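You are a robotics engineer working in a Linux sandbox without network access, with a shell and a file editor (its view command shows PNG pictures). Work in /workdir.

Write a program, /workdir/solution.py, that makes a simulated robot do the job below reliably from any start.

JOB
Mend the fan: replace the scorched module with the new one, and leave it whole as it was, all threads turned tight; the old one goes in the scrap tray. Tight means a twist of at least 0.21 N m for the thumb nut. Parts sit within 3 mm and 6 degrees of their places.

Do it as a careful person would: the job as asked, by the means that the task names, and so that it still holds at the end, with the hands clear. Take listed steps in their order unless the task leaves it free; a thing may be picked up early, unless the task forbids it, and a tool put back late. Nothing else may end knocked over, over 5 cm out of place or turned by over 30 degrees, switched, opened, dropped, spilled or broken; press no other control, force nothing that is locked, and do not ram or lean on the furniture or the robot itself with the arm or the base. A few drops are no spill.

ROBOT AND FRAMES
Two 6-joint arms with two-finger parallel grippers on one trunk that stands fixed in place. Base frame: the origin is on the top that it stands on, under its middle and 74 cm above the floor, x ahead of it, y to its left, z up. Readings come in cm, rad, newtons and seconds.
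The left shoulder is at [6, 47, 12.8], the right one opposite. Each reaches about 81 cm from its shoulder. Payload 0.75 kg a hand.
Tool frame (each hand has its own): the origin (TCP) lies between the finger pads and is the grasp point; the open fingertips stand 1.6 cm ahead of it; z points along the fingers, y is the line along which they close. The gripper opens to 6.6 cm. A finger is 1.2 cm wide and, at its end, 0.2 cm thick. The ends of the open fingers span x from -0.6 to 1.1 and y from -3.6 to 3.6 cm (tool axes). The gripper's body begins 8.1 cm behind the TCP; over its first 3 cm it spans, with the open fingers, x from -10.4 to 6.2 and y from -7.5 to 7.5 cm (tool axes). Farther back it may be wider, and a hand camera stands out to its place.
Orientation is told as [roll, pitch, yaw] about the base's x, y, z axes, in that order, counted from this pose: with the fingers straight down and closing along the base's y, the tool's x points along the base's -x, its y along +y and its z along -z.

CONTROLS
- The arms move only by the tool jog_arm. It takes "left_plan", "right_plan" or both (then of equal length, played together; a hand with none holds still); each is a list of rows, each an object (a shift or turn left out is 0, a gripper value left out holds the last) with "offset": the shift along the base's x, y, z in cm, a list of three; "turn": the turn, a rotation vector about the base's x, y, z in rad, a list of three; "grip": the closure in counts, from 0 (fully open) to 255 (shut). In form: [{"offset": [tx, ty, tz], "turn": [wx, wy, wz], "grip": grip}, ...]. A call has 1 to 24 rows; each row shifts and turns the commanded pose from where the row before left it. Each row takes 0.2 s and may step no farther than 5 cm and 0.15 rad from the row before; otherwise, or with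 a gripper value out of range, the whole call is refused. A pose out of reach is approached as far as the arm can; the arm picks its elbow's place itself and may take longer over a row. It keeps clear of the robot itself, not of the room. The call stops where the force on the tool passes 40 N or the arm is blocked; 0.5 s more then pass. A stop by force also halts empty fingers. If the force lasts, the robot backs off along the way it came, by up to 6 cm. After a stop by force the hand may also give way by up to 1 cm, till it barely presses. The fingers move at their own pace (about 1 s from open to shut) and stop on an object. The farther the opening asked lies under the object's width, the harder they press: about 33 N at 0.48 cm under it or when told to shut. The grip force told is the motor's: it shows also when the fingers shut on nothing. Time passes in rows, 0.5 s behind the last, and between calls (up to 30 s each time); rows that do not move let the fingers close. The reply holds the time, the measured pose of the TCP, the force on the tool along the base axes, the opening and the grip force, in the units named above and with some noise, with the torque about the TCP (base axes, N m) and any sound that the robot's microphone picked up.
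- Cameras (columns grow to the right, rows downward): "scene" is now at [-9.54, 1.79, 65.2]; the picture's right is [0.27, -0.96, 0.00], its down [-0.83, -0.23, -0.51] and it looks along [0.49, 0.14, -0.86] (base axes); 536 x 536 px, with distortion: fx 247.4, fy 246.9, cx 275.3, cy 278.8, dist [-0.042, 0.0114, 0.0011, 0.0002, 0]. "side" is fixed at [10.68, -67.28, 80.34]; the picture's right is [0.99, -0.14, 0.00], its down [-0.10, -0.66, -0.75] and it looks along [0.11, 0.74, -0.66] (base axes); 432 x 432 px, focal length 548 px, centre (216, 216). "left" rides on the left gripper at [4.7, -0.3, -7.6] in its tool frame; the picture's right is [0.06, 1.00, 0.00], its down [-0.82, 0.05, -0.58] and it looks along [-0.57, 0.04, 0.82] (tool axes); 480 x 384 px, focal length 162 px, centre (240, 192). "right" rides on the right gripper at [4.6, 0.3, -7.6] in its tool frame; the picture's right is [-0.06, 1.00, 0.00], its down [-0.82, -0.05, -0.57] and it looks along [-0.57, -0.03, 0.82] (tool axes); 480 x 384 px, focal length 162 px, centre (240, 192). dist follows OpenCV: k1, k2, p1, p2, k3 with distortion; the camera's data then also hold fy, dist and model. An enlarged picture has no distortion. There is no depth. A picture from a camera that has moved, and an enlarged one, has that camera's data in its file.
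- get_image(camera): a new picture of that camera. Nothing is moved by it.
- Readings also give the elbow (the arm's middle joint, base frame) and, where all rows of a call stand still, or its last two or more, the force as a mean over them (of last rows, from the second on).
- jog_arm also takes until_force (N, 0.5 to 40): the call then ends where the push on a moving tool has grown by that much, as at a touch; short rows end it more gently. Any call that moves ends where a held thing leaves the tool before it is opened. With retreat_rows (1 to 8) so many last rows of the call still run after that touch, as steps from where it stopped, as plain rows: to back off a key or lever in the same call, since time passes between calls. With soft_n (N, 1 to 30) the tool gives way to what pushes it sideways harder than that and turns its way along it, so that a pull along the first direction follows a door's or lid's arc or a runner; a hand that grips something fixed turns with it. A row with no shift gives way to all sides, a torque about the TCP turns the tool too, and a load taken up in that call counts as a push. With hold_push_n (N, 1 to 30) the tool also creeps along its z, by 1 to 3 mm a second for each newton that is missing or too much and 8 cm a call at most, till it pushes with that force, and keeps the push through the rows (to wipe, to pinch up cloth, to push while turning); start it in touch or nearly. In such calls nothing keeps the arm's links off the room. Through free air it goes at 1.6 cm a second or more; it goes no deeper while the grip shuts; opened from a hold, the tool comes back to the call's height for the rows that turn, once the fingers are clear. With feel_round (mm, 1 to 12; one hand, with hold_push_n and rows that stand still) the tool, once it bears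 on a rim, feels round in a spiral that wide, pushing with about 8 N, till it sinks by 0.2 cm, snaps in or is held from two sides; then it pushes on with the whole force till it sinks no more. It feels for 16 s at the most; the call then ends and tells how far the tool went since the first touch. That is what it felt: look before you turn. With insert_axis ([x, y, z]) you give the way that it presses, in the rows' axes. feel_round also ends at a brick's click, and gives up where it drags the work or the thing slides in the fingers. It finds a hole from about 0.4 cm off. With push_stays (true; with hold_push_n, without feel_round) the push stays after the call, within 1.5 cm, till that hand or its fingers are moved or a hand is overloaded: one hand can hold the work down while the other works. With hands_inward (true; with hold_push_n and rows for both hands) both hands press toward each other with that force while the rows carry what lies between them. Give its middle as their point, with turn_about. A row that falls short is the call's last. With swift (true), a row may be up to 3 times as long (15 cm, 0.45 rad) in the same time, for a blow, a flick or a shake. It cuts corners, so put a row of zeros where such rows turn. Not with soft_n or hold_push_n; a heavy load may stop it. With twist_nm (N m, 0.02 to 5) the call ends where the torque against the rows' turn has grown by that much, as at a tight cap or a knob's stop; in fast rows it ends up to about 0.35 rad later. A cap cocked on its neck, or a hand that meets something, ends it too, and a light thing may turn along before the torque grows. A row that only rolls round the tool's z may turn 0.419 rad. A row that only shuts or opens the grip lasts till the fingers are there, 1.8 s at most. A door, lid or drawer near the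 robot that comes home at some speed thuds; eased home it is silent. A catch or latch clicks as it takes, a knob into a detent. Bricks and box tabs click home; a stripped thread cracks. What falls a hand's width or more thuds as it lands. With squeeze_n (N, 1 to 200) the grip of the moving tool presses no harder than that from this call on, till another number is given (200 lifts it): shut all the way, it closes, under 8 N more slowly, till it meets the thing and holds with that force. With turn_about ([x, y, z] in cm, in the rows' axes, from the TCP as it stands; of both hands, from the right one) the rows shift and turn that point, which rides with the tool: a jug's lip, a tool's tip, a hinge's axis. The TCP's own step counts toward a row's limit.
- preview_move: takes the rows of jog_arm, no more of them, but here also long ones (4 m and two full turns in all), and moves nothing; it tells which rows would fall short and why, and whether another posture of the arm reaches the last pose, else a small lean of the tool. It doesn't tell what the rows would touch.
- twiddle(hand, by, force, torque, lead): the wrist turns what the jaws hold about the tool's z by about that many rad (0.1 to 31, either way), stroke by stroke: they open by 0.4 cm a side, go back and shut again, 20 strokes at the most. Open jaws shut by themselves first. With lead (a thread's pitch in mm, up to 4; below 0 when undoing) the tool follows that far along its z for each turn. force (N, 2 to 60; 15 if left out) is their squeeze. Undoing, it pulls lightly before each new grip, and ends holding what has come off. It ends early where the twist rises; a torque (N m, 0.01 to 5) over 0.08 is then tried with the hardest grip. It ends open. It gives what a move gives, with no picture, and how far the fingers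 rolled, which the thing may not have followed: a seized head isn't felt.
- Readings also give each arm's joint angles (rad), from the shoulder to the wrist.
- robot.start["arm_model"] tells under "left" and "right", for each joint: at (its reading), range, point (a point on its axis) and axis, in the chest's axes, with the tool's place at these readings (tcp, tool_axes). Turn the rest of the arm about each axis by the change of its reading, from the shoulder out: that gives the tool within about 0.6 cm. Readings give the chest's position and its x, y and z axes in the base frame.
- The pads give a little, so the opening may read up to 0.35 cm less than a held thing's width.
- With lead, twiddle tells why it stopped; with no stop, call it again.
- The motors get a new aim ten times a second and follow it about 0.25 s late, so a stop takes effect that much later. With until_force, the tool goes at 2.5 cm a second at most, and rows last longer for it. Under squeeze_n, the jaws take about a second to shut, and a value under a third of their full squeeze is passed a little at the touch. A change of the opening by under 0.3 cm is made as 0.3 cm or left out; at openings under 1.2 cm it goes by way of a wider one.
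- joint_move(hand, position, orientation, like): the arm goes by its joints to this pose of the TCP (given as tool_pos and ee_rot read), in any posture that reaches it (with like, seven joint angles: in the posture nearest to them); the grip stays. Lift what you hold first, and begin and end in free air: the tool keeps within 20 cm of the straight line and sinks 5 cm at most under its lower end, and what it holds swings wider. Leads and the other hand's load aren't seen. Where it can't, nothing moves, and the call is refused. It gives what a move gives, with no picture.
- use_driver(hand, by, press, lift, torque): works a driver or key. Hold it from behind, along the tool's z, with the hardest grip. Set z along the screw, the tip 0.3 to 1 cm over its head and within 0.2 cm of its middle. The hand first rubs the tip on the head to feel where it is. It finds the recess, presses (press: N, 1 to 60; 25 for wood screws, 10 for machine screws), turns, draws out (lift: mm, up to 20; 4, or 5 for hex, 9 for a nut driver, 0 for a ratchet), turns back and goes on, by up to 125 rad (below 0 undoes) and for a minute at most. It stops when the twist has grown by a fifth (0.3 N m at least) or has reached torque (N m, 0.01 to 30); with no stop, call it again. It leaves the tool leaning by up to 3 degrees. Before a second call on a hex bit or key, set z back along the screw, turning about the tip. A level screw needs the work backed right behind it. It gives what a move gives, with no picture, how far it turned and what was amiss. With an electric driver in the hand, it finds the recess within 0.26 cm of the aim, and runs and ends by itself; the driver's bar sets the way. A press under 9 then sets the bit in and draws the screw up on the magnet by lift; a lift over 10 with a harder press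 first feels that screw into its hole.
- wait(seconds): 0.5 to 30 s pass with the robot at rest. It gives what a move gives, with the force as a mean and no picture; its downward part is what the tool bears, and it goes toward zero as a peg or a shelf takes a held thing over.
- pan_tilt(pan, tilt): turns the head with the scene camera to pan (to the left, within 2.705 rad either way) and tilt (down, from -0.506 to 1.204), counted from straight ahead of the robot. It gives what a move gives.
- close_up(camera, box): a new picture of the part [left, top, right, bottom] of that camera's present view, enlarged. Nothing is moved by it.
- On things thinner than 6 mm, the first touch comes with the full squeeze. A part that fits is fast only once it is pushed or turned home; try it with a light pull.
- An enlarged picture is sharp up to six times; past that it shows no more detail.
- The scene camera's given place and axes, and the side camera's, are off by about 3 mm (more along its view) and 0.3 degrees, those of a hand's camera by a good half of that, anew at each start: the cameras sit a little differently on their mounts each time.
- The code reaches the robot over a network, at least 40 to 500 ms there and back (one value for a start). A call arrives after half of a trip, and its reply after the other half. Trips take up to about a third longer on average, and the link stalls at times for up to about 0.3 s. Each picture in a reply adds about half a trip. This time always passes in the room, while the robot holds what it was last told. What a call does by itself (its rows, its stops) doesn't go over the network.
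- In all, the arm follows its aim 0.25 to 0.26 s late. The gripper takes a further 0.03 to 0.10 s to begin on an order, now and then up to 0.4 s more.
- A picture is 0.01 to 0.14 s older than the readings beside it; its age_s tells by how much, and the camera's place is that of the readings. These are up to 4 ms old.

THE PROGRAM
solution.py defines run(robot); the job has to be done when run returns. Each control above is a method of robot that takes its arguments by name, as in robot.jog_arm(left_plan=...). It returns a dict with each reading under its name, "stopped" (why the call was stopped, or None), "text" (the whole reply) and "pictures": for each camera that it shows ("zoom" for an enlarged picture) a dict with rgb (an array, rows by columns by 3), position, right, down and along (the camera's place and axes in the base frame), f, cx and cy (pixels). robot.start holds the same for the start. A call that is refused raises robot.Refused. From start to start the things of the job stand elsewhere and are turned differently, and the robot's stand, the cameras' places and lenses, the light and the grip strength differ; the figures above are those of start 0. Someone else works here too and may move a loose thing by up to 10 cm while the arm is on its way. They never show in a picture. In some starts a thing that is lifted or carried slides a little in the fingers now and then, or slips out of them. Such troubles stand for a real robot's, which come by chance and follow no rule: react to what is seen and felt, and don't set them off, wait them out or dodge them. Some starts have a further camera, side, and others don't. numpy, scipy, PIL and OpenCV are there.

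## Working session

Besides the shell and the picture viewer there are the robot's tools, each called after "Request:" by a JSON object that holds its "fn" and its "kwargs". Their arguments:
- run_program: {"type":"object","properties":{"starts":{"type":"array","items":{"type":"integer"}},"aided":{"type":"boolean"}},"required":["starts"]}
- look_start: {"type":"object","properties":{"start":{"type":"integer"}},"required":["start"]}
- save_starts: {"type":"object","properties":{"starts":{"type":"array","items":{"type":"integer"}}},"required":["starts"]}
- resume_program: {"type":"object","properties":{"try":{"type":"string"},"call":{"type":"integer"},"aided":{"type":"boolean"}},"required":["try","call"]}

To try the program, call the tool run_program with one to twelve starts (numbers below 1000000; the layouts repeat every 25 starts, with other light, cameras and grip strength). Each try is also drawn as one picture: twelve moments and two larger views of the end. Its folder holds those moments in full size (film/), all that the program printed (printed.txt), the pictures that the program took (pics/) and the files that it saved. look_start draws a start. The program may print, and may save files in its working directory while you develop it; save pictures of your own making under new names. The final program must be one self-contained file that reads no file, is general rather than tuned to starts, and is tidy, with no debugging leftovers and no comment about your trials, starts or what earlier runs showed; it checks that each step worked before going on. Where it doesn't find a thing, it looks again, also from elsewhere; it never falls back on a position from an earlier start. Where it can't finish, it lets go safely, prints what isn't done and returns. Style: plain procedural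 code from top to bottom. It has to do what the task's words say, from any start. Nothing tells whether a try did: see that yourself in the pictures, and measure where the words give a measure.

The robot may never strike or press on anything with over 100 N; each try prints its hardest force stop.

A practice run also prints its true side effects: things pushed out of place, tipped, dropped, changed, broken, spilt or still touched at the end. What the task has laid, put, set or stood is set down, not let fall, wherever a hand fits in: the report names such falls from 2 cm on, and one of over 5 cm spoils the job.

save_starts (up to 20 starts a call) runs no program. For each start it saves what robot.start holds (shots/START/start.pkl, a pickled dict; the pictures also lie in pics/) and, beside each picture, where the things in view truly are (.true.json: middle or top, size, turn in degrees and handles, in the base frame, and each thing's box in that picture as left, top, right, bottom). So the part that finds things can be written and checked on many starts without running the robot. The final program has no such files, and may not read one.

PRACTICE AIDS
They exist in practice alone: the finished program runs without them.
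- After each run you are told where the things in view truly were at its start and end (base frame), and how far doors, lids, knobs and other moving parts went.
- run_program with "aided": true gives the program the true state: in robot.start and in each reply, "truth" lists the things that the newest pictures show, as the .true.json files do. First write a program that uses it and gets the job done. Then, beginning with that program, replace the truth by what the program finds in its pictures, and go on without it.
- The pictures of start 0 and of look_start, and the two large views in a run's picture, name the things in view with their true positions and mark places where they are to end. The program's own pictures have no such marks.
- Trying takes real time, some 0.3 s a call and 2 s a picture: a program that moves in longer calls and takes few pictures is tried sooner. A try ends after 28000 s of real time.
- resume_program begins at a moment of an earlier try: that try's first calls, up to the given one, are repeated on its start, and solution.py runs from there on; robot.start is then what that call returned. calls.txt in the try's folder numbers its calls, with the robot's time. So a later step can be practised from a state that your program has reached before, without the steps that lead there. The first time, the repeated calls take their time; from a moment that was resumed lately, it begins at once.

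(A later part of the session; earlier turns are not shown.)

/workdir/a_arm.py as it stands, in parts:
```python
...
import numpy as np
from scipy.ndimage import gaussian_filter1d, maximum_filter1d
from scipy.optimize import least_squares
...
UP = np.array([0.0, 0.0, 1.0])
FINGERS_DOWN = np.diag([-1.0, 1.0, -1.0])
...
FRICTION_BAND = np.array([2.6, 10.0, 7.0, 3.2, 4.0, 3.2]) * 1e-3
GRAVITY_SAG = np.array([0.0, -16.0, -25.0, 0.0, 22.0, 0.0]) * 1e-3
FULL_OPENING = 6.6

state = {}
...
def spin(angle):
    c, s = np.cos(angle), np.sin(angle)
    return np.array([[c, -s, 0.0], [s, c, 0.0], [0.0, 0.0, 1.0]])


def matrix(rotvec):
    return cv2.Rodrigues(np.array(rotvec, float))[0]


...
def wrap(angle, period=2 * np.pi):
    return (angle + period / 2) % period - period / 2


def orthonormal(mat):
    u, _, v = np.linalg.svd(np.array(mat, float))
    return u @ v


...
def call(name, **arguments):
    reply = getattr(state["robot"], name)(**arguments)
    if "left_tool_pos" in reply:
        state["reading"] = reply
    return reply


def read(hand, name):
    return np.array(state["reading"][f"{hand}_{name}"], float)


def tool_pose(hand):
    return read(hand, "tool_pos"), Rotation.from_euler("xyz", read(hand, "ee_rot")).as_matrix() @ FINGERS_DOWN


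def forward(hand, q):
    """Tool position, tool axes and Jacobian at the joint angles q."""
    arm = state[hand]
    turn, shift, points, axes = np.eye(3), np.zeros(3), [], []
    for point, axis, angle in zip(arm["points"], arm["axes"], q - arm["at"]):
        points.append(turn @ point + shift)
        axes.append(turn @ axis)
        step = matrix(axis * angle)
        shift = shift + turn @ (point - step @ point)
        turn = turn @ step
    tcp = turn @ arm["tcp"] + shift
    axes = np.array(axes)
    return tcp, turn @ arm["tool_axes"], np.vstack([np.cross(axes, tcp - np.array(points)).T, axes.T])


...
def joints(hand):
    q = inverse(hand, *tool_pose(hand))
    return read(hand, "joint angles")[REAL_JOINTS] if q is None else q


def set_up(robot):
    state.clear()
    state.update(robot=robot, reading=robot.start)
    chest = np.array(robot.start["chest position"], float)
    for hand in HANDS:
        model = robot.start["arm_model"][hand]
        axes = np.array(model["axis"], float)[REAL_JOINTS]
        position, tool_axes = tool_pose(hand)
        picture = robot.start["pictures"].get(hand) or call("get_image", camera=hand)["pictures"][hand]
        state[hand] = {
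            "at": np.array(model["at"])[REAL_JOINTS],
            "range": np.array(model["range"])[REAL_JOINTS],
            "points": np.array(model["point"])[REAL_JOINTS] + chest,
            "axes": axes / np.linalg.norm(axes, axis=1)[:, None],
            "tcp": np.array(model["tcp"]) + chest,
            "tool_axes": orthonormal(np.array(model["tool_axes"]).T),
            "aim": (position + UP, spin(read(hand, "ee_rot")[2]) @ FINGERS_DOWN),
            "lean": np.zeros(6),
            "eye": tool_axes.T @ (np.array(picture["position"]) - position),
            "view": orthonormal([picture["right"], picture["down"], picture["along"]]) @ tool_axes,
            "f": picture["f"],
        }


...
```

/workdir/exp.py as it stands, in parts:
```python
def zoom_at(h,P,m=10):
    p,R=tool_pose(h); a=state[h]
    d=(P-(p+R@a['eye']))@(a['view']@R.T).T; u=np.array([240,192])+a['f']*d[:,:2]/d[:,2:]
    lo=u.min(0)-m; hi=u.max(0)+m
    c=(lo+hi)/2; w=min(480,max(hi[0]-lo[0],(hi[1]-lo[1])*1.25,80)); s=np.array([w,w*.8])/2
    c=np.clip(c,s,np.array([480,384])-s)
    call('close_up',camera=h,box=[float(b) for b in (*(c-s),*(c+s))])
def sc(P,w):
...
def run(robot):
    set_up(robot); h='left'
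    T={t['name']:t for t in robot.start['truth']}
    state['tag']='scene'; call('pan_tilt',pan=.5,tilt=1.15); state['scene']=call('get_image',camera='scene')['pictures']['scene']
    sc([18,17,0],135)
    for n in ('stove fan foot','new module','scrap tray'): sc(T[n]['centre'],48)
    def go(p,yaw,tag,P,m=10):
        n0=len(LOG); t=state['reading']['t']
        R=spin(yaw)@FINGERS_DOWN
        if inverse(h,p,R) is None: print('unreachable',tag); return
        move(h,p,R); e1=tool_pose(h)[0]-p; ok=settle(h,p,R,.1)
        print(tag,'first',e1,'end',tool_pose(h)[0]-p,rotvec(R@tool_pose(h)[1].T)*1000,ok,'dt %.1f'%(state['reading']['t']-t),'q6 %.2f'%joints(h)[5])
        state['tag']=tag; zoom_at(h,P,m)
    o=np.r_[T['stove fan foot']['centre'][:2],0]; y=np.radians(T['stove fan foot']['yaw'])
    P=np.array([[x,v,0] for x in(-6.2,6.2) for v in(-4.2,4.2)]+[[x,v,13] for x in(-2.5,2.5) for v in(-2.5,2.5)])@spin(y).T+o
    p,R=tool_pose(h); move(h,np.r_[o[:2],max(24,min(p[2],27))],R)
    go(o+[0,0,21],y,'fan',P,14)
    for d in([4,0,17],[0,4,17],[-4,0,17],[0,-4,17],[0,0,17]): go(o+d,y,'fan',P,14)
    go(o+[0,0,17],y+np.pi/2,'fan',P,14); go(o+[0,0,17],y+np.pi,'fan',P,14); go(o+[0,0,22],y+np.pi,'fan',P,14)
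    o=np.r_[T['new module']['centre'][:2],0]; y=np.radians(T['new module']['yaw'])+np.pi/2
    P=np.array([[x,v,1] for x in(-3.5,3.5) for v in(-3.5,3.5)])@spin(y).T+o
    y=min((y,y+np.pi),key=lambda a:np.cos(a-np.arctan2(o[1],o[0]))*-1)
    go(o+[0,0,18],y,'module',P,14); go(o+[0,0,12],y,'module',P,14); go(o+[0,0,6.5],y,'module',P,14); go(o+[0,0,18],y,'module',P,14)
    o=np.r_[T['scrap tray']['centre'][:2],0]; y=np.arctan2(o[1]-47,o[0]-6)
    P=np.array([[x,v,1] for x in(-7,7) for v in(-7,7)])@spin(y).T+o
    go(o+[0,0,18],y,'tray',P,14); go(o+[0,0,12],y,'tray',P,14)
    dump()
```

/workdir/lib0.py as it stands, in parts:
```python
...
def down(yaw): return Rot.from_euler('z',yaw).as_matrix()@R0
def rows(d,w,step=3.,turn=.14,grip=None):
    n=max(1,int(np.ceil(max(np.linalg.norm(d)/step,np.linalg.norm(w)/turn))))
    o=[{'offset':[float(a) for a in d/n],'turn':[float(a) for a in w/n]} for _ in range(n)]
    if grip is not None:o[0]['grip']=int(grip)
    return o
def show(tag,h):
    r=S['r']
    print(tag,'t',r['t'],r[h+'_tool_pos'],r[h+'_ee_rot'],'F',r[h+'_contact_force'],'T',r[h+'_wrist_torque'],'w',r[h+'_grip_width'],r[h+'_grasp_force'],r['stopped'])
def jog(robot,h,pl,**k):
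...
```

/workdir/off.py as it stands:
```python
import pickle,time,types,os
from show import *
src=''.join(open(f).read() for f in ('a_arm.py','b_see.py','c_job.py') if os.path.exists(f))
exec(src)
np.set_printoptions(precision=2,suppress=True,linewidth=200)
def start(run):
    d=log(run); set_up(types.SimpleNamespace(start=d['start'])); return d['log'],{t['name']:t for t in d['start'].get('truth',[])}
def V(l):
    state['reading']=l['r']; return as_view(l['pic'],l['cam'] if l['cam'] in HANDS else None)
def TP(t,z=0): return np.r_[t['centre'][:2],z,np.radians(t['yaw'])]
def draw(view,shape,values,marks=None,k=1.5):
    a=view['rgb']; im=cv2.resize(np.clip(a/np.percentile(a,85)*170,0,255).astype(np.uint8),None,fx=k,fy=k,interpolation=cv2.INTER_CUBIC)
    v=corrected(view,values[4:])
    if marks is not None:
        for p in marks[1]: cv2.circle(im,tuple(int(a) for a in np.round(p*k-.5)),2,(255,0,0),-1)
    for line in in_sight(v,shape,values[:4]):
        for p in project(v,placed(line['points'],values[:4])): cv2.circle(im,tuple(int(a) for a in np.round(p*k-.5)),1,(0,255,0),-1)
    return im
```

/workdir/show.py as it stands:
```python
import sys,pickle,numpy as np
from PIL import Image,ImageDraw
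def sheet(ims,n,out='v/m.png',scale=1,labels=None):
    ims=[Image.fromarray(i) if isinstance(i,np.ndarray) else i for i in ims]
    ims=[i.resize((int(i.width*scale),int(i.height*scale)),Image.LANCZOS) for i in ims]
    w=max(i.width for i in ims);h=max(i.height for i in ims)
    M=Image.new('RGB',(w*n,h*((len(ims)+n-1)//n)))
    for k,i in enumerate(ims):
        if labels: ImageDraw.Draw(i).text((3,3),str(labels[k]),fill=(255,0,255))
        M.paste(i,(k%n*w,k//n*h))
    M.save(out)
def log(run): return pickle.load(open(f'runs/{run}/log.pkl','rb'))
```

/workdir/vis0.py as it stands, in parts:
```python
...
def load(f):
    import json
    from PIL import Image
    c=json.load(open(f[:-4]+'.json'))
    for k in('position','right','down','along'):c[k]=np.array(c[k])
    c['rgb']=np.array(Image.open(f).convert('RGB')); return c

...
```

View /workdir/v/m.png

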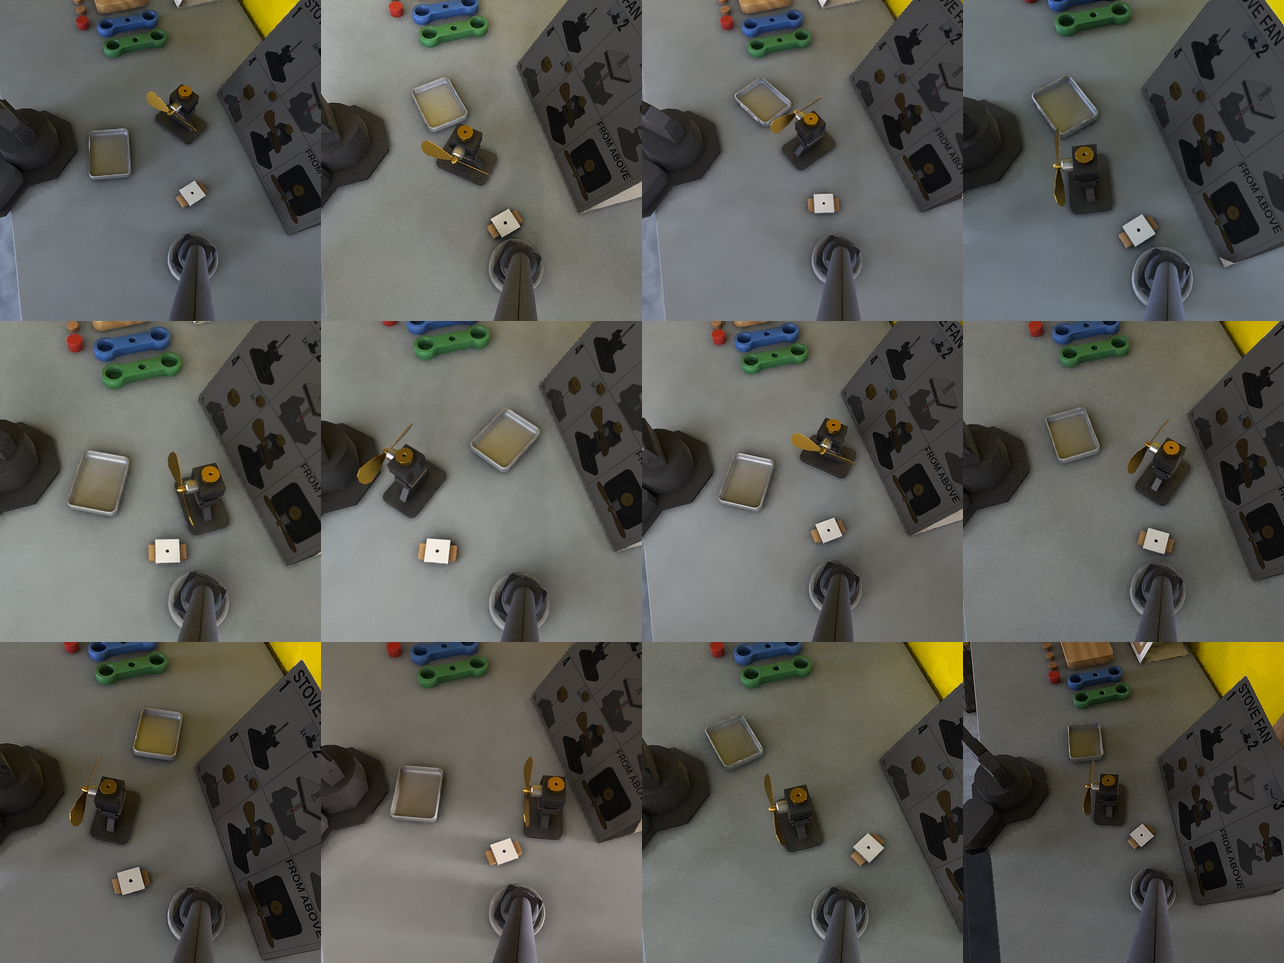

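```bash
cd /workdir && cat > t6.py <<'E'
from off import *
ims=[];out=pickle.load(open('v/t2.pkl','rb'))
for s in (0,5,12,22,23):
    L,T=start(f'015_start{s}'); ls=[l for l in L if l['tag']=='scene']
    ims.append(cv2.resize(ls[4]['pic']['rgb'],(384,384)))
for s in (0,5,12,22,23):
    L,T=start(f'015_start{s}'); ims.append([l for l in L if l['tag']=='tray'][0]['pic']['rgb'][:,48:432])
sheet(ims,5,scale=.85)
E
python t6.py
```

```text
(no output)
```

View /workdir/v/m.png

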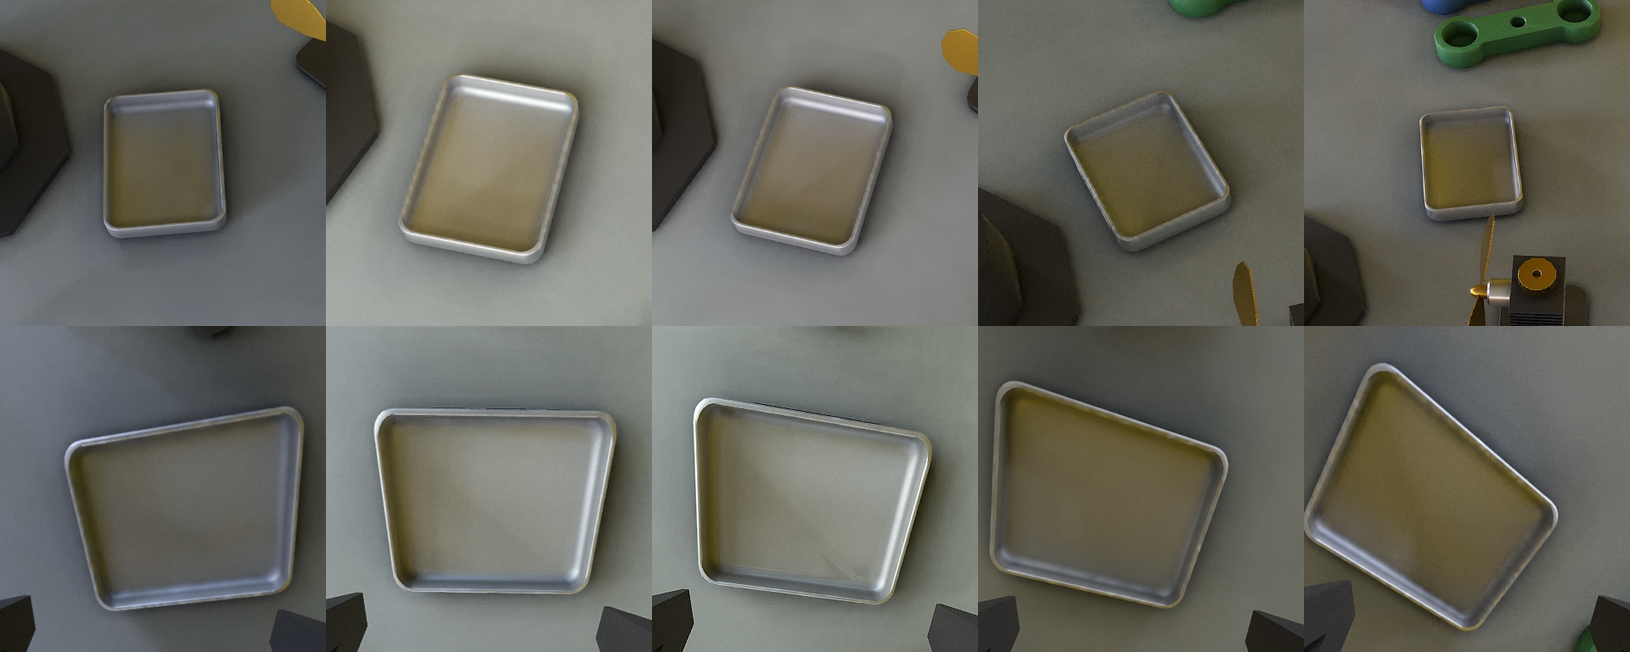

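```bash
cd /workdir && python - <<'E'
import pickle,numpy as np
np.set_printoptions(precision=2,suppress=True,linewidth=200)
for s in range(25):
    d=pickle.load(open(f'shots/{s}/start.pkl','rb'))
    print(s,np.round(d['left_tool_pos']),np.round(d['left_ee_rot'],1),np.round(d['right_tool_pos']),np.round(d['right_ee_rot'],1),d['head pan, tilt'],end=' | ' if s%2==0 else '\n')
print(np.array(d['arm_model']['left']['range']).T)
E
ls runs/011_start0/pics | wc -l; python - <<'E'
import sys; sys.path.insert(0,'/workdir')
import os; os.chdir('/workdir')
from show import *
import glob
fs=sorted(glob.glob('runs/011_start0/pics/*.png')); print(len(fs))
fs=[f for f in fs if Image.open(f).size==(480,384)]
fs=fs[::max(1,len(fs)//12)][:12]
sheet([Image.open(f).convert('RGB') for f in fs],4,labels=[f.split('/')[-1] for f in fs],scale=.85)
E
```

```text
0 [31. 39. 33.] [ 0.  0. -0.] [ 29. -41.  33.] [-0.  0.  0.] [0.271, 1.042] | 1 [29. 31. 32.] [ 0.  0. -0.] [ 29. -41.  32.] [-0.  0.  0.] [0.763, 1.026]
2 [33. 47. 29.] [0. 0. 0.] [ 29. -41.  32.] [-0.  0.  0.] [0.342, 1.196] | 3 [29. 43. 33.] [0. 0. 0.] [ 29. -41.  32.] [0. 0. 0.] [0.707, 1.164]
4 [26. 12. 30.] [ 0.  0. -0.] [ 32. -15.  26.] [-0.  0.  0.] [0.243, 0.934] | 5 [33. 48. 26.] [0. 0. 0.] [ 29. -41.  32.] [-0.  0.  0.] [0.482, 1.096]
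6 [37. 38. 31.] [ 0.  0. -0.] [ 29. -41.  32.] [0. 0. 0.] [0.559, 1.178] | 7 [31. 35. 26.] [0. 0. 0.] [ 29. -41.  32.] [-0.  0. -0.] [0.251, 1.199]
8 [37. 43. 31.] [0. 0. 0.] [ 29. -41.  32.] [-0.  0.  0.] [0.269, 1.117] | 9 [36. 46. 26.] [0. 0. 0.] [ 29. -41.  32.] [-0.  0.  0.] [0.496, 1.0]
10 [32. 35. 26.] [ 0.  0. -0.] [ 29. -41.  32.] [-0.  0.  0.] [0.349, 1.152] | 11 [26. 32. 35.] [0. 0. 0.] [ 29. -41.  32.] [-0.  0.  0.] [0.714, 1.028]
12 [27. 32. 35.] [0. 0. 0.] [ 29. -41.  33.] [-0.  0.  0.] [0.63, 1.145] | 13 [37. 47. 28.] [-0.  0. -0.] [ 29. -41.  32.] [0. 0. 0.] [0.374, 0.953]
14 [28. 34. 30.] [ 0.  0. -0.] [ 29. -41.  32.] [-0.  0.  0.] [0.37, 1.045] | 15 [28. 31. 33.] [0. 0. 0.] [ 29. -41.  32.] [-0.  0.  0.] [0.234, 1.098]
16 [24. 38. 34.] [0. 0. 0.] [ 29. -41.  32.] [-0.  0.  0.] [0.628, 1.07] | 17 [31. 47. 36.] [-0.  0. -0.] [ 29. -41.  32.] [-0.  0. -0.] [0.518, 1.002]
18 [36. 44. 32.] [0. 0. 0.] [ 29. -41.  32.] [-0.  0.  0.] [0.534, 0.929] | 19 [32. 40. 33.] [ 0.  0. -0.] [ 29. -41.  32.] [-0.  0.  0.] [0.386, 0.981]
20 [31. 45. 26.] [0. 0. 0.] [ 29. -41.  32.] [-0.  0.  0.] [0.405, 1.066] | 21 [34. 38. 30.] [ 0.  0. -0.] [ 29. -41.  32.] [-0.  0.  0.] [0.298, 1.201]
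22 [29. 30. 33.] [ 0.  0. -0.] [ 29. -41.  32.] [-0.  0.  0.] [0.576, 1.176] | 23 [37. 39. 31.] [ 0.  0. -0.] [ 29. -41.  32.] [-0.  0. -0.] [0.302, 1.201]
24 [33. 26. 26.] [ 0.  0. -0.] [35. -7. 25.] [-0.  0.  0.] [0.393, 1.025] | [[-3.05 -1.82  0.    0.03 -3.05 -1.83 -3.05]
 [ 3.05  1.22  0.    3.11  3.05  2.2   3.05]]
44
22
```

View /workdir/v/m.png

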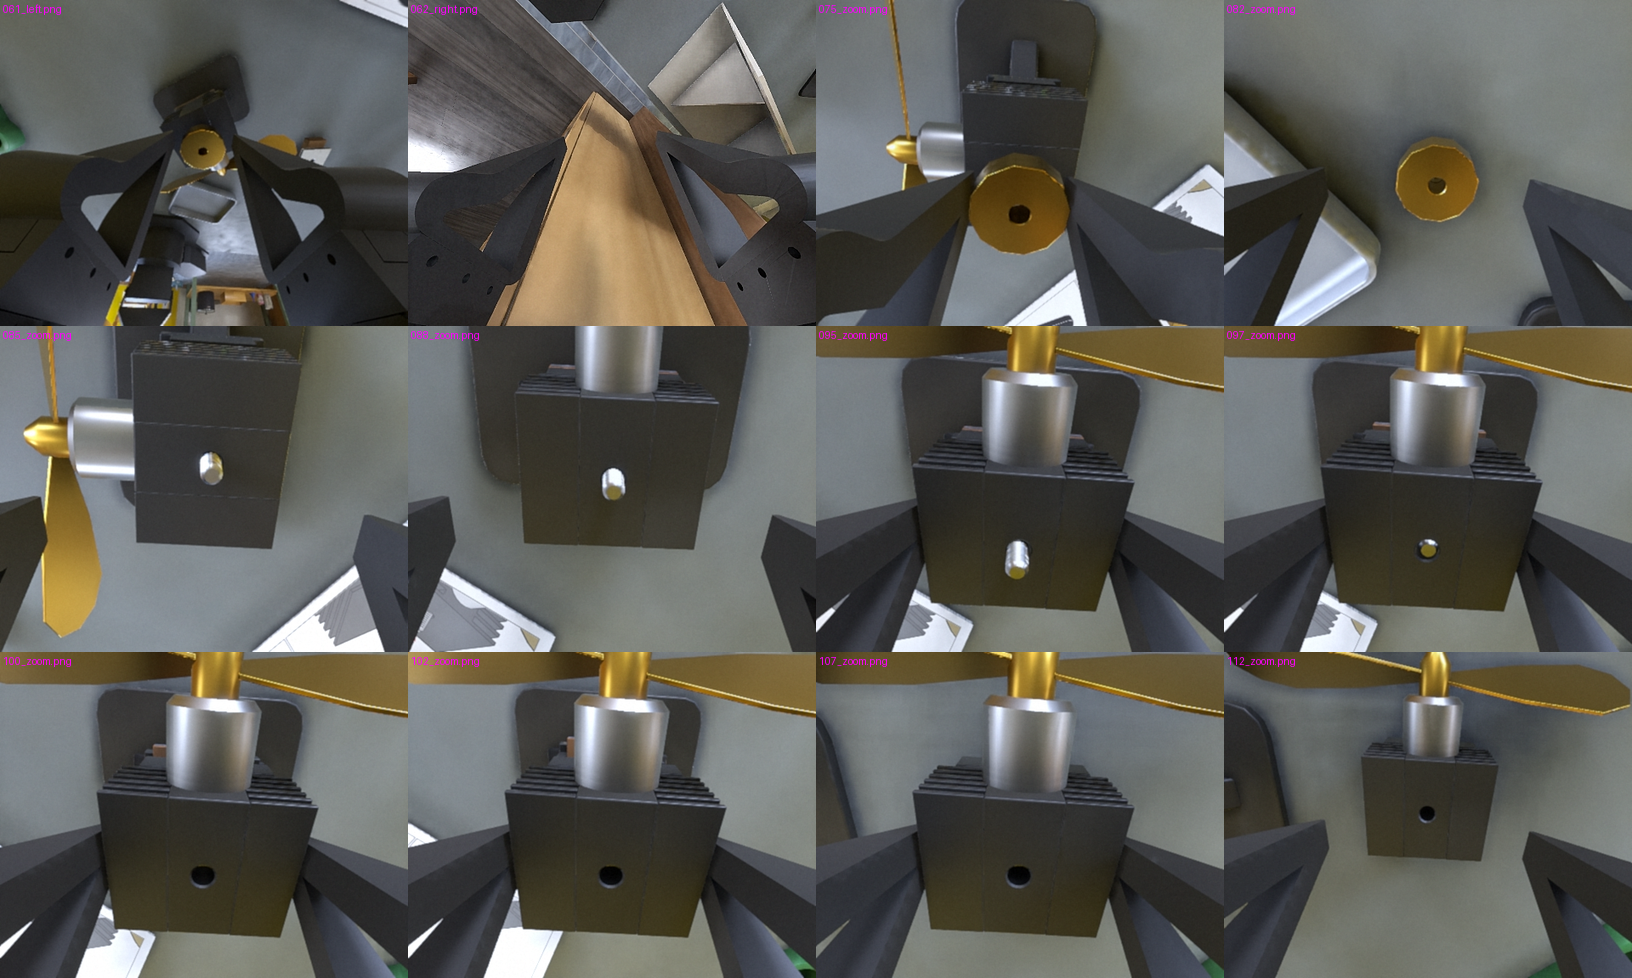

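```bash
cd /workdir && mkdir -p old/v1 && cp a_arm.py b_see.py off.py t*.py old/v1/ && python - <<'E'
s=open('a_arm.py').read()
s=s.replace('''GRAVITY_SAG = np.array([0.0, -16.0, -25.0, 0.0, 22.0, 0.0]) * 1e-3
''','')
s=s.replace('''        state[hand] = {
''','''        mount = (tool_axes.T @ (np.array(picture["position"]) - position),
                 orthonormal([picture["right"], picture["down"], picture["along"]]) @ tool_axes)
        state[hand] = {
''')
s=s.replace('''            "eye": tool_axes.T @ (np.array(picture["position"]) - position),
            "view": orthonormal([picture["right"], picture["down"], picture["along"]]) @ tool_axes,
            "f": picture["f"],
''','''            "wrist_error": np.zeros(3),
            "told_mount": mount,
            "mount": mount,
            "lens": {"f": picture["f"], "centre": np.array([picture["cx"], picture["cy"]])},
            "held": None,
''')
s=s.replace('''def set_up(robot):''','''def wrist_axes(hand, q):
    """The axes of the three wrist joints as columns; their zero errors turn the tool away from its reading."""
    return forward(hand, q)[2][3:, 3:]


def true_axes(hand, read_axes):
    return matrix(wrist_axes(hand, joints(hand)) @ state[hand]["wrist_error"]) @ read_axes


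def set_up(robot):''')
open('a_arm.py','w').write(s)
E
cat > b_see.py <<'E'


# ---------------------------------------------------------------- shapes of the things

DARK, BRIGHT, WARM = ("grey", -1), ("grey", 1), ("warm", 1)
MODULE_SEAT, HEAD_SEAT, NUT_SEAT, NUT_ON_TIP, STUD_TOP = 6.2, 6.8, 11.25, 11.8, 12.2


def rectangle(half_x, half_y, corner=0.0):
    arcs = []
    for quarter, (sx, sy) in enumerate(((1, 1), (-1, 1), (-1, -1), (1, -1))):
        angles = (quarter + np.linspace(0, 1, 4 if corner else 1)) * np.pi / 2
        arcs.append(np.c_[sx * (half_x - corner) + corner * np.cos(angles), sy * (half_y - corner) + corner * np.sin(angles)])
    return np.vstack(arcs + [arcs[0][:1]])


def circle(radius, count):
    angles = np.linspace(0, 2 * np.pi, count + 1)
    return radius * np.c_[np.cos(angles), np.sin(angles)]


def outline(paths, height, shade, near=None, step=0.2, probe=(0.35, 0.35), exact=True):
    """Points along level paths that have the thing on their left. Sides that face the camera show at the height `near`."""
    points, normals = [], []
    for path in np.array(paths, float):
        for a, b in zip(path[:-1], path[1:]):
            length = np.linalg.norm(b - a)
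            count = max(1, int(length / step))
            points += [[*(a + (b - a) * (k + 0.5) / count), height] for k in range(count)]
            normals += [[(b - a)[1] / length, -(b - a)[0] / length, 0.0]] * count
    return {"points": np.array(points), "normals": np.array(normals), "drop": 0.0 if near is None else height - near,
            "shade": shade, "probe": probe, "exact": exact}


def block(half_x, half_y, low, high, y=0.0):
    return np.array([[-half_x, y - half_y, low], [half_x, y + half_y, high]])


def solid(outlines, blocks, folds):
    """A shape: what shows of it, what it hides, and in how many turns it looks the same."""
    return {"outlines": outlines, "blocks": blocks, "folds": folds}


def stack(*layers):
    """One shape out of (shape, height) pairs."""
    return solid([dict(line, points=line["points"] + z * UP) for shape, z in layers for line in shape["outlines"]],
                 [corners + z * UP for shape, z in layers for corners in shape["blocks"]],
                 min(shape["folds"] for shape, _ in layers))


FOOT = solid([outline([rectangle(6.2, 4.17, 1.3)], 0.6, DARK, step=0.3, probe=(0.3, 0.7))],
             [block(3.2, 0.9, 0.7, 5.2), block(3.0, 1.9, 5.0, 6.1), block(0.4, 0.4, MODULE_SEAT, STUD_TOP)], 2)
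OLD_MODULE = solid([outline([rectangle(2.2, 2.2)], 0.6, WARM)], [block(2.15, 2.15, 0.0, 0.5)], 4)
NEW_MODULE = solid([outline([rectangle(2.2, 2.2)], 0.6, BRIGHT)], OLD_MODULE["blocks"], 4)
HEAD = solid([outline([rectangle(2.7, 2.19)], 4.45, DARK, near=np.nan),
              outline([circle(0.5, 12) + [0.0, -5.4]], 2.5, WARM, probe=(0.4, 0.6), exact=False)],
             [block(2.65, 2.15, 0.6, 4.4), block(1.3, 1.1, 1.1, 3.7, y=-3.3), block(7.7, 0.5, 1.8, 3.2, y=-5.0)], 1)
NUT = solid([outline([circle(1.535, 36)], 1.58, WARM)], [block(1.2, 1.2, 0.0, 1.4)], 12)
REST_END = np.array([[1.4, 2.3], [1.4, 3.5], [-1.4, 3.5], [-1.4, 2.3]])
REST = solid([outline([REST_END, -REST_END], 1.4, WARM, exact=False)], [], 2)
TRAY = solid([outline([rectangle(6.5, 5.0, 1.0)], 2.2, BRIGHT, near=0.1, step=0.5, probe=(0.2, 0.45)),
              outline([rectangle(6.1, 4.6, 0.7)], 2.2, DARK, step=0.5, probe=(0.4, 0.2), exact=False)], [], 2)
FINGER_END = np.array([[-0.70, 3.70], [-0.79, 3.355], [0.28, 3.355], [0.95, 3.70]])
FINGERTIPS = solid([outline([path], -1.6, DARK, step=0.08, probe=(0.15, 0.15))
                    for path in (FINGER_END, FINGER_END[::-1] * [1, -1])], [], 1)


# ---------------------------------------------------------------- cameras

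def from_tool(view, tcp, tool):
    """A hand's view as it is with the tool at this pose."""
    eye, axes = state[view["hand"]]["mount"]
    return dict(view, tcp=tcp, tool=tool, eye=tcp + tool @ eye, axes=axes @ tool.T)


def tilted(view, tilt):
    return from_tool(view, view["tcp"], matrix([*tilt, 0.0]) @ view["tool"]) if view["hand"] else view


def as_view(picture, hand=None):
    rgb = picture["rgb"].astype(np.float32)
    view = {"hand": hand, "f": picture["f"], "centre": np.array([picture["cx"], picture["cy"]]),
            "eye": np.array(picture["position"], float), "axes": orthonormal([picture["right"], picture["down"], picture["along"]]),
            "rgb": rgb, "grey": np.log(rgb.mean(axis=2) + 8), "warm": 0.5 * np.log((rgb[..., 0] + 12) / (rgb[..., 2] + 12))}
    if not hand:
        return view
    eye, axes = state[hand]["told_mount"]
    tool = view["axes"].T @ axes
    view.update(opening=float(read(hand, "grip_width")), held=state[hand]["held"])
    return from_tool(view, view["eye"] - tool @ eye, true_axes(hand, tool))


def project(view, points):
    rays = (points - view["eye"]) @ view["axes"].T
    return view["centre"] + view["f"] * rays[..., :2] / np.maximum(rays[..., 2:], 0.1)


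def placed(points, place):
    return points @ spin(place[3]).T + place[:3]


def box_around(view, points, size):
    """The part of a picture of this size that shows the points."""
    pixels = project(view, points)
    low, high = pixels.min(axis=0), pixels.max(axis=0)
    half = size / 2 * np.clip(((high - low) / size).max(), 1 / 6, 1)
    middle = np.clip((low + high) / 2, half, size - half)
    return np.r_[middle - half, middle + half].tolist()


def hand_view(hand, shape, place, margin, in_hand=False):
    """An enlarged picture of a shape at a place: on the table, or in the frame of the hand held fingers down."""
    position, axes = tool_pose(hand)
    pose = (np.zeros(3), FINGERS_DOWN) if in_hand else (position, true_axes(hand, axes))
    points = np.vstack([line["points"] + margin * line["normals"] for line in shape["outlines"]])
    lens = state[hand]["lens"]
    box = box_around(from_tool(dict(lens, hand=hand), *pose), placed(points, place), 2 * lens["centre"])
    view = as_view(call("close_up", camera=hand, box=box)["pictures"]["zoom"], hand)
    return from_tool(dict(view, held=None), *pose) if in_hand else view


def table_view(middle, reach):
    """A picture of the table from the head, with any large sheet of paper blanked out: its drawings look like the parts."""
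    call("pan_tilt", pan=float(np.arctan2(middle[1], max(middle[0], 0) + 10)), tilt=1.15)
    whole = as_view(call("get_image", camera="scene")["pictures"]["scene"])
    points = np.c_[middle[:2] + circle(reach, 8), np.zeros(9)]
    box = box_around(whole, points, np.array(whole["rgb"].shape[1::-1]))
    view = as_view(call("close_up", camera="scene", box=box)["pictures"]["zoom"])
    pale = (view["grey"] > np.median(view["grey"]) + 0.3) & (np.abs(view["warm"] - np.median(view["warm"])) < 0.15)
    blank = np.zeros(pale.shape, np.uint8)
    for contour in cv2.findContours(pale.astype(np.uint8), cv2.RETR_EXTERNAL, cv2.CHAIN_APPROX_SIMPLE)[0]:
        if cv2.contourArea(contour) > 170 * (view["f"] / view["eye"][2]) ** 2:
            cv2.fillPoly(blank, [cv2.convexHull(contour)], 1)
    return dict(view, **{channel: np.where(blank, np.float32(np.nan), view[channel]) for channel in ("grey", "warm")})


# ---------------------------------------------------------------- finding shapes in pictures

def sample(image, pixels):
    at = (pixels - 0.5).astype(np.float32)
    return cv2.remap(image, at[..., 0], at[..., 1], cv2.INTER_LINEAR, borderMode=cv2.BORDER_CONSTANT, borderValue=np.nan)


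def crosses(eye, points, blocks, beyond):
    """Which rays from the eye pass through a block before they have gone `beyond` times the way to their point."""
    way = points - eye + 1e-9
    hit = np.zeros(len(points), bool)
    for low, high in blocks:
        a, b = (low - eye) / way, (high - eye) / way
        enter, leave = np.minimum(a, b).max(axis=1), np.maximum(a, b).min(axis=1)
        hit |= (leave > np.maximum(enter, 0)) & (enter < beyond)
    return hit


def behind_hand(view, points):
    """Which points the fingers, or the part between them, hide."""
    eye, points = ((p - view["tcp"]) @ view["tool"] @ FINGERS_DOWN for p in (view["eye"], points))
    gap = view["opening"] / 2 - 0.25
    fingers = [block(half_x, 3.0, low, high, y=side * (gap + 3.0))
               for side in (-1, 1) for half_x, low, high in ((0.9, -1.9, 0.0), (1.7, 0.0, 2.5), (2.6, 2.5, 7.0))]
    hidden = crosses(eye, points, fingers, 1.1)
    if view["held"]:
        hold = view["held"]["hold"]
        eye, points = ((p - hold[:3]) @ spin(hold[3]) for p in (eye, points))
        hidden |= crosses(eye, points, [corners + [[-0.2], [0.2]] for corners in view["held"]["shape"]["blocks"]], 1.0)
    return hidden


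def in_sight(view, shape, place):
    """The outlines of a shape at a place, cut down to the points that the view can show."""
    eye = spin(-place[3]) @ (view["eye"] - place[:3])
    seen = []
    for line in shape["outlines"]:
        points, normals = line["points"].copy(), line["normals"]
        points[((eye - points) * normals).sum(axis=1) > 0.0, 2] -= line["drop"]
        keep = np.isfinite(points[:, 2])
        points, normals = points[keep], normals[keep]
        beside = points + 0.2 * normals
        pixels = project(view, placed(points, place))
        keep = ((pixels > 5) & (pixels < np.array(view["rgb"].shape[1::-1]) - 5)).all(axis=1)
        if line["exact"]:
            keep &= ~crosses(eye, beside, shape["blocks"], 50 if line["shade"] is DARK else 0.99)
        if view["hand"]:
            keep &= ~behind_hand(view, placed(beside, place))
        if keep.sum() > 3:
            seen.append(dict(line, points=points[keep], normals=normals[keep]))
    return seen


def flatten(view, image, middle, height, cells, pitch):
    """A picture redrawn on a level plane, as a square of 2 cells + 1 on a side with x along its rows."""
    steps = np.arange(-cells, cells + 1) * pitch
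    x, y = np.meshgrid(middle[0] + steps, middle[1] + steps)
    size = view["f"] * pitch / np.linalg.norm(np.r_[middle[:2], height] - view["eye"])
    return sample(cv2.GaussianBlur(image, (0, 0), max(0.6 * size, 0.5)), project(view, np.dstack([x, y, np.full(x.shape, height)])))


def contrast_maps(view, lines, middle, yaws, cells, pitch):
    """For every outline, yaw and shift on the table: how well the picture shows the contrast expected across it."""
    margin = int((max(np.hypot(*line["points"][:, :2].T).max() for line in lines) + 1) / pitch) + 2
    side, planes = 2 * cells + 1, {}
    maps = np.zeros((len(lines), len(yaws), side, side), np.float32)
    for n, line in enumerate(lines):
        channel, sign = line["shade"]
        every = max(1, len(line["points"]) // 40)
        points, normals = line["points"][::every], line["normals"][::every]
        for z in set(points[:, 2]):
            planes[z] = flatten(view, view[channel], middle, middle[2] + z, cells + margin, pitch) * np.float32(4 * sign)
        for k, yaw in enumerate(yaws):
            inner, outer = (np.round((points + d * normals) @ spin(yaw).T / pitch).astype(int) + margin
                            for d in (-line["probe"][0], line["probe"][1]))
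            for z, a, b in zip(points[:, 2], inner, outer):
                step = planes[z][a[1]:a[1] + side, a[0]:a[0] + side] - planes[z][b[1]:b[1] + side, b[0]:b[0] + side]
                maps[n, k] += np.fmax(np.minimum(step, 1), -0.3) / len(points)
            maps[n, k] = cv2.GaussianBlur(maps[n, k], (3, 3), 0.15 / pitch)
    return maps


def candidates(view, shape, middle, reach):
    """The three likeliest places of a shape within a wide reach, at any yaw."""
    pitch = 0.3
    cells, yaws = int(reach / pitch), np.arange(0, 2 * np.pi / shape["folds"], 0.12)
    total = contrast_maps(view, shape["outlines"], middle, yaws, cells, pitch).sum(axis=0)
    for _ in range(3):
        k, row, column = np.unravel_index(total.argmax(), total.shape)
        yield np.array([middle[0] + (column - cells) * pitch, middle[1] + (row - cells) * pitch, middle[2], yaws[k]])
        total[:, max(row - 12, 0):row + 13, max(column - 12, 0):column + 13] = -np.inf


def match(view, shape, place, reach, turn, slack):
    """A shape's outlines near a place, each with its own best place within a slack of the others, and their mean score."""
    lines = in_sight(view, shape, place)
    if not lines:
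        return [], [place], 0.0
    pitch = 0.125
    cells, spare = int((reach + slack) / pitch), int(slack / pitch)
    yaws = place[3] + np.arange(-int(turn / 0.05), int(turn / 0.05) + 1) * 0.05
    maps = contrast_maps(view, lines, place, yaws, cells, pitch)
    total = maximum_filter(maps, (1, 1, 2 * spare + 1, 2 * spare + 1)).sum(axis=0) + 0.1 * maps.sum(axis=0)
    k, row, column = np.unravel_index(total.argmax(), total.shape)
    top, left = max(row - spare, 0), max(column - spare, 0)
    windows, places = maps[:, k, top:row + spare + 1, left:column + spare + 1], []
    for window in windows:
        r, c = np.unravel_index(window.argmax(), window.shape)
        places.append(np.array([place[0] + (left + c - cells) * pitch, place[1] + (top + r - cells) * pitch, place[2], yaws[k]]))
    return lines, places, windows.max(axis=(1, 2)).mean()


def edges_near(view, line, place, reach):
    """The sharp edges across an outline's points: the whole outline is shifted onto the best first, then each point."""
    pixels = project(view, placed(line["points"], place))
    outward, along = ((project(view, placed(line["points"] + 0.01 * way, place)) - pixels) / 0.01
                      for way in (line["normals"], np.cross(UP, line["normals"])))
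    along /= np.linalg.norm(along, axis=1)[:, None]
    across = along[:, ::-1] * [1, -1]
    across *= np.sign((across * outward).sum(axis=1))[:, None]
    scale = (across * outward).sum(axis=1)
    half = int(2 * (1.8 * reach * scale.max() + 8))
    steps = np.arange(-half, half + 1) / 2
    channel, sign = line["shade"]
    image = (view["rgb"] @ np.float32([1, 0, -1] if channel == "warm" else [1 / 3] * 3)) * -sign
    profile = np.mean([sample(image, pixels[:, None] + t * along[:, None] + steps[:, None] * across[:, None])
                       for t in range(-4, 5)], axis=0)
    rise = np.nan_to_num(np.gradient(profile, axis=1)) * 2
    rise = gaussian_filter1d(rise, 1.5, axis=1) - 0.9 * gaussian_filter1d(rise, 6.0, axis=1)
    shifts = np.array([(x, y) for x in np.linspace(-1, 1, 25) for y in np.linspace(-1, 1, 25)])
    moved = scale[:, None] * (line["normals"][:, :2] @ shifts.T) * reach
    strength = maximum_filter(np.sqrt(rise.clip(0, 9)), (1, 1 + 2 * int(reach * scale.mean() / 6)))
    votes = np.take_along_axis(strength, np.round(2 * moved).astype(int) + half, axis=1).sum(axis=0)
    apart = steps - moved[:, np.argmax(votes * (1 - 0.05 * (shifts ** 2).sum(axis=1))), None]
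    apart /= np.maximum(reach * scale / 4, 2.0)[:, None]
    peaks = (rise > np.roll(rise, 1, axis=1)) & (rise >= np.roll(rise, -1, axis=1)) & (np.abs(apart) <= 1)
    best = np.argmax(rise * peaks * np.exp(-0.5 * apart ** 2), axis=1).clip(1, len(steps) - 2)
    before, at, after = (rise[np.arange(len(best)), best + d] for d in (-1, 0, 1))
    offset = steps[best] + 0.25 * (before - after) / np.minimum(before - 2 * at + after, -1e-6)
    good = peaks[np.arange(len(best)), best] & (at > 0.4)
    return line["points"][good], (pixels + offset[:, None] * across)[good], (across / scale[:, None])[good]


def solve(view, marks, values, prior, doubt, loose):
    """The place (x, y, z, yaw) and the tilt of the tool that bring marked points onto their edges, and what each misses by."""
    points, pixels, across = marks

    def misses(v):
        return ((project(tilted(view, v[4:]), placed(points, v)) - pixels) * across).sum(axis=1)

    weights = 1.0
    for _ in range(3):
        values = least_squares(lambda v: np.r_[weights * misses(v) / 0.05, (v - prior) / doubt], values, method="lm", max_nfev=100).x
        weights = 1 / np.sqrt(1 + (misses(values) / loose) ** 2)
    return values, misses(values)


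def fit(view, shape, prior, doubt, reach, turn, slack):
    """Fit a shape to a view. Returns its place with the tool's tilt, its contrast score and the share of its edges found."""
    values = prior
    for wide in (reach, slack):
        seen = tilted(view, values[4:])
        lines, places, score = match(seen, shape, values[:4], wide, turn, slack)
        if not lines:
            return prior, 0.0, 0.0
        points = np.vstack([line["points"] for line in lines] * 2)
        pixels = np.vstack([project(seen, placed(line["points"], at)) for line, at in zip(lines, places)] * 2)
        size = np.linalg.norm(placed(points, places[0]) - seen["eye"], axis=1)[:, None] / view["f"] / 3
        marks = points, pixels, size * np.repeat(np.eye(2), len(points) // 2, axis=0)
        values, _ = solve(view, marks, np.r_[np.mean(places, axis=0), values[4:]], prior, doubt, 0.1)
    for near in (0.9, 0.4, 0.2, 0.1):
        seen = tilted(view, values[4:])
        lines = [line for line in in_sight(seen, shape, values) if line["exact"]]
        if not lines:
            return prior, 0.0, 0.0
        marks = [np.vstack(part) for part in zip(*(edges_near(seen, line, values, near) for line in lines))]
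        values, misses = solve(view, marks, values, prior, doubt, max(near / 8, 0.02))
    return values, score, (np.abs(misses) < 0.04).sum() / sum(len(line["points"]) for line in lines)
E
sed -i 's/import gaussian_filter1d, maximum_filter1d/import gaussian_filter1d, maximum_filter/' a_arm.py
cat > t5.py <<'E'
from off import *
FAN=stack((FOOT,0.),(HEAD,HEAD_SEAT),(NUT,NUT_SEAT)); MOD=stack((NEW_MODULE,1.4),(REST,0.))
ims=[]
def tv(ls):
    global call
    it=iter([{},{'pictures':{'scene':ls[0]['pic']}},{'pictures':{'zoom':ls[1]['pic']}}])
    import off; off.call=lambda *a,**k: next(it)
    return table_view(np.array([18,17,0.]),30)
for s in (0,1,2,3,5,11,12,15,16,19,22,23):
    L,T=start(f'015_start{s}'); ls=[l for l in L if l['tag']=='scene']
    v=tv(ls)
    for n,sh in(('stove fan foot',FAN),('new module',MOD),('scrap tray',TRAY)):
        t=time.time(); o=TP(T[n]); C=[match(v,sh,c,.6,.1,0) for c in candidates(v,sh,np.array([18,17,0.]),30)]
        print(s,n[:6],' | '.join(f"{np.hypot(*(c[0]-o)[:2]):.1f} {np.degrees(wrap(c[0][3]-o[3],2*np.pi/sh['folds'])):.0f} {sc:.2f}" for _,c,sc in C),end='    ')
    print()
    g=flatten(v,v['grey'],[18,17],0,70,.5); w=flatten(v,v['warm'],[18,17],0,70,.5)
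    e=np.hypot(*np.gradient(g))+np.hypot(*np.gradient(w))
    busy=~((e<.05)&(np.abs(g-np.nanmedian(g))<.5)&(np.abs(w-np.nanmedian(w))<.08))
    ims.append(np.dstack([np.clip((np.nan_to_num(g)-2.5)*80,0,255)]*2+[busy*255]).astype(np.uint8)[::-1,::-1].transpose(1,0,2))
sheet(ims,6,scale=2)
E
python t5.py
```

```text
0 stove  0.3 1 0.88 | 7.1 -143 0.42 | 7.6 144 0.41    0 new mo 0.0 -0 0.94 | 27.8 -84 0.46 | 22.8 59 0.39    0 scrap  0.1 0 0.62 | 20.0 43 0.32 | 35.1 51 0.25    
1 stove  0.6 1 0.93 | 6.6 108 0.42 | 19.7 165 0.47    1 new mo 0.1 0 0.96 | 22.9 -53 0.37 | 25.6 89 0.42    1 scrap  0.2 0 0.55 | 17.1 37 0.30 | 14.6 37 0.25    
2 stove  0.7 -2 0.97 | 4.2 -92 0.55 | 5.1 53 0.42    2 new mo 0.6 2 0.96 | 23.9 -5 0.53 | 24.0 42 0.41    2 scrap  0.7 -0 0.59 | 4.6 -3 0.32 | 19.5 86 0.31    
3 stove  0.3 1 0.97 | 4.0 -50 0.46 | 16.0 -137 0.44    3 new mo 0.1 1 0.95 | 19.7 -24 0.43 | 56.2 -10 0.34    3 scrap  0.7 -1 0.55 | 20.2 -25 0.42 | 4.5 -1 0.31    
5 stove  0.4 -4 0.93 | 5.4 91 0.47 | 18.7 -80 0.44    5 new mo 0.3 0 0.97 | 15.4 25 0.47 | 5.9 4 0.41    5 scrap  0.5 1 0.39 | 21.3 30 0.31 | 16.9 -69 0.24    
11 stove  0.6 -2 0.98 | 7.2 -74 0.44 | 19.7 12 0.45    11 new mo 0.6 1 0.96 | 22.5 67 0.51 | 22.1 -7 0.53    11 scrap  0.8 0 0.44 | 22.1 8 0.33 | 22.5 -89 0.30    
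12 stove  0.4 -1 0.89 | 8.3 -100 0.52 | 7.5 113 0.47    12 new mo 0.5 2 0.97 | 22.7 -49 0.46 | 21.0 -38 0.39    12 scrap  0.7 2 0.42 | 19.7 77 0.33 | 28.3 6 0.22    
15 stove  0.3 -2 0.97 | 24.4 -83 0.41 | 5.7 -65 0.49    15 new mo 0.4 2 0.98 | 22.4 -6 0.48 | 57.1 -18 0.36    15 scrap  0.5 0 0.60 | 23.7 -50 0.36 | 20.5 -50 0.32    
16 stove  0.3 -5 0.99 | 5.4 -64 0.52 | 6.0 11 0.45    16 new mo 0.1 0 0.98 | 22.0 -7 0.48 | 57.4 -51 0.38    16 scrap  0.6 -1 0.57 | 23.5 -5 0.29 | 22.1 85 0.23    
19 stove  0.0 -4 0.82 | 4.1 -49 0.43 | 4.8 -138 0.41    19 new mo 0.0 0 0.97 | 17.0 -3 0.48 | 53.8 -54 0.35    19 scrap  0.3 2 0.57 | 27.8 0 0.33 | 9.9 5 0.27    
22 stove  0.5 -2 0.98 | 6.2 5 0.52 | 4.1 80 0.46    22 new mo 0.4 1 0.91 | 19.2 -34 0.47 | 55.6 -77 0.36    22 scrap  0.7 -0 0.53 | 26.8 -17 0.30 | 4.7 -3 0.31    
23 stove  0.4 -3 0.98 | 3.7 -48 0.44 | 7.4 83 0.39    23 new mo 0.2 -0 0.93 | 18.9 -41 0.45 | 14.8 -69 0.35    23 scrap  0.4 -2 0.65 | 23.1 -4 0.43 | 4.4 -2 0.36    
```

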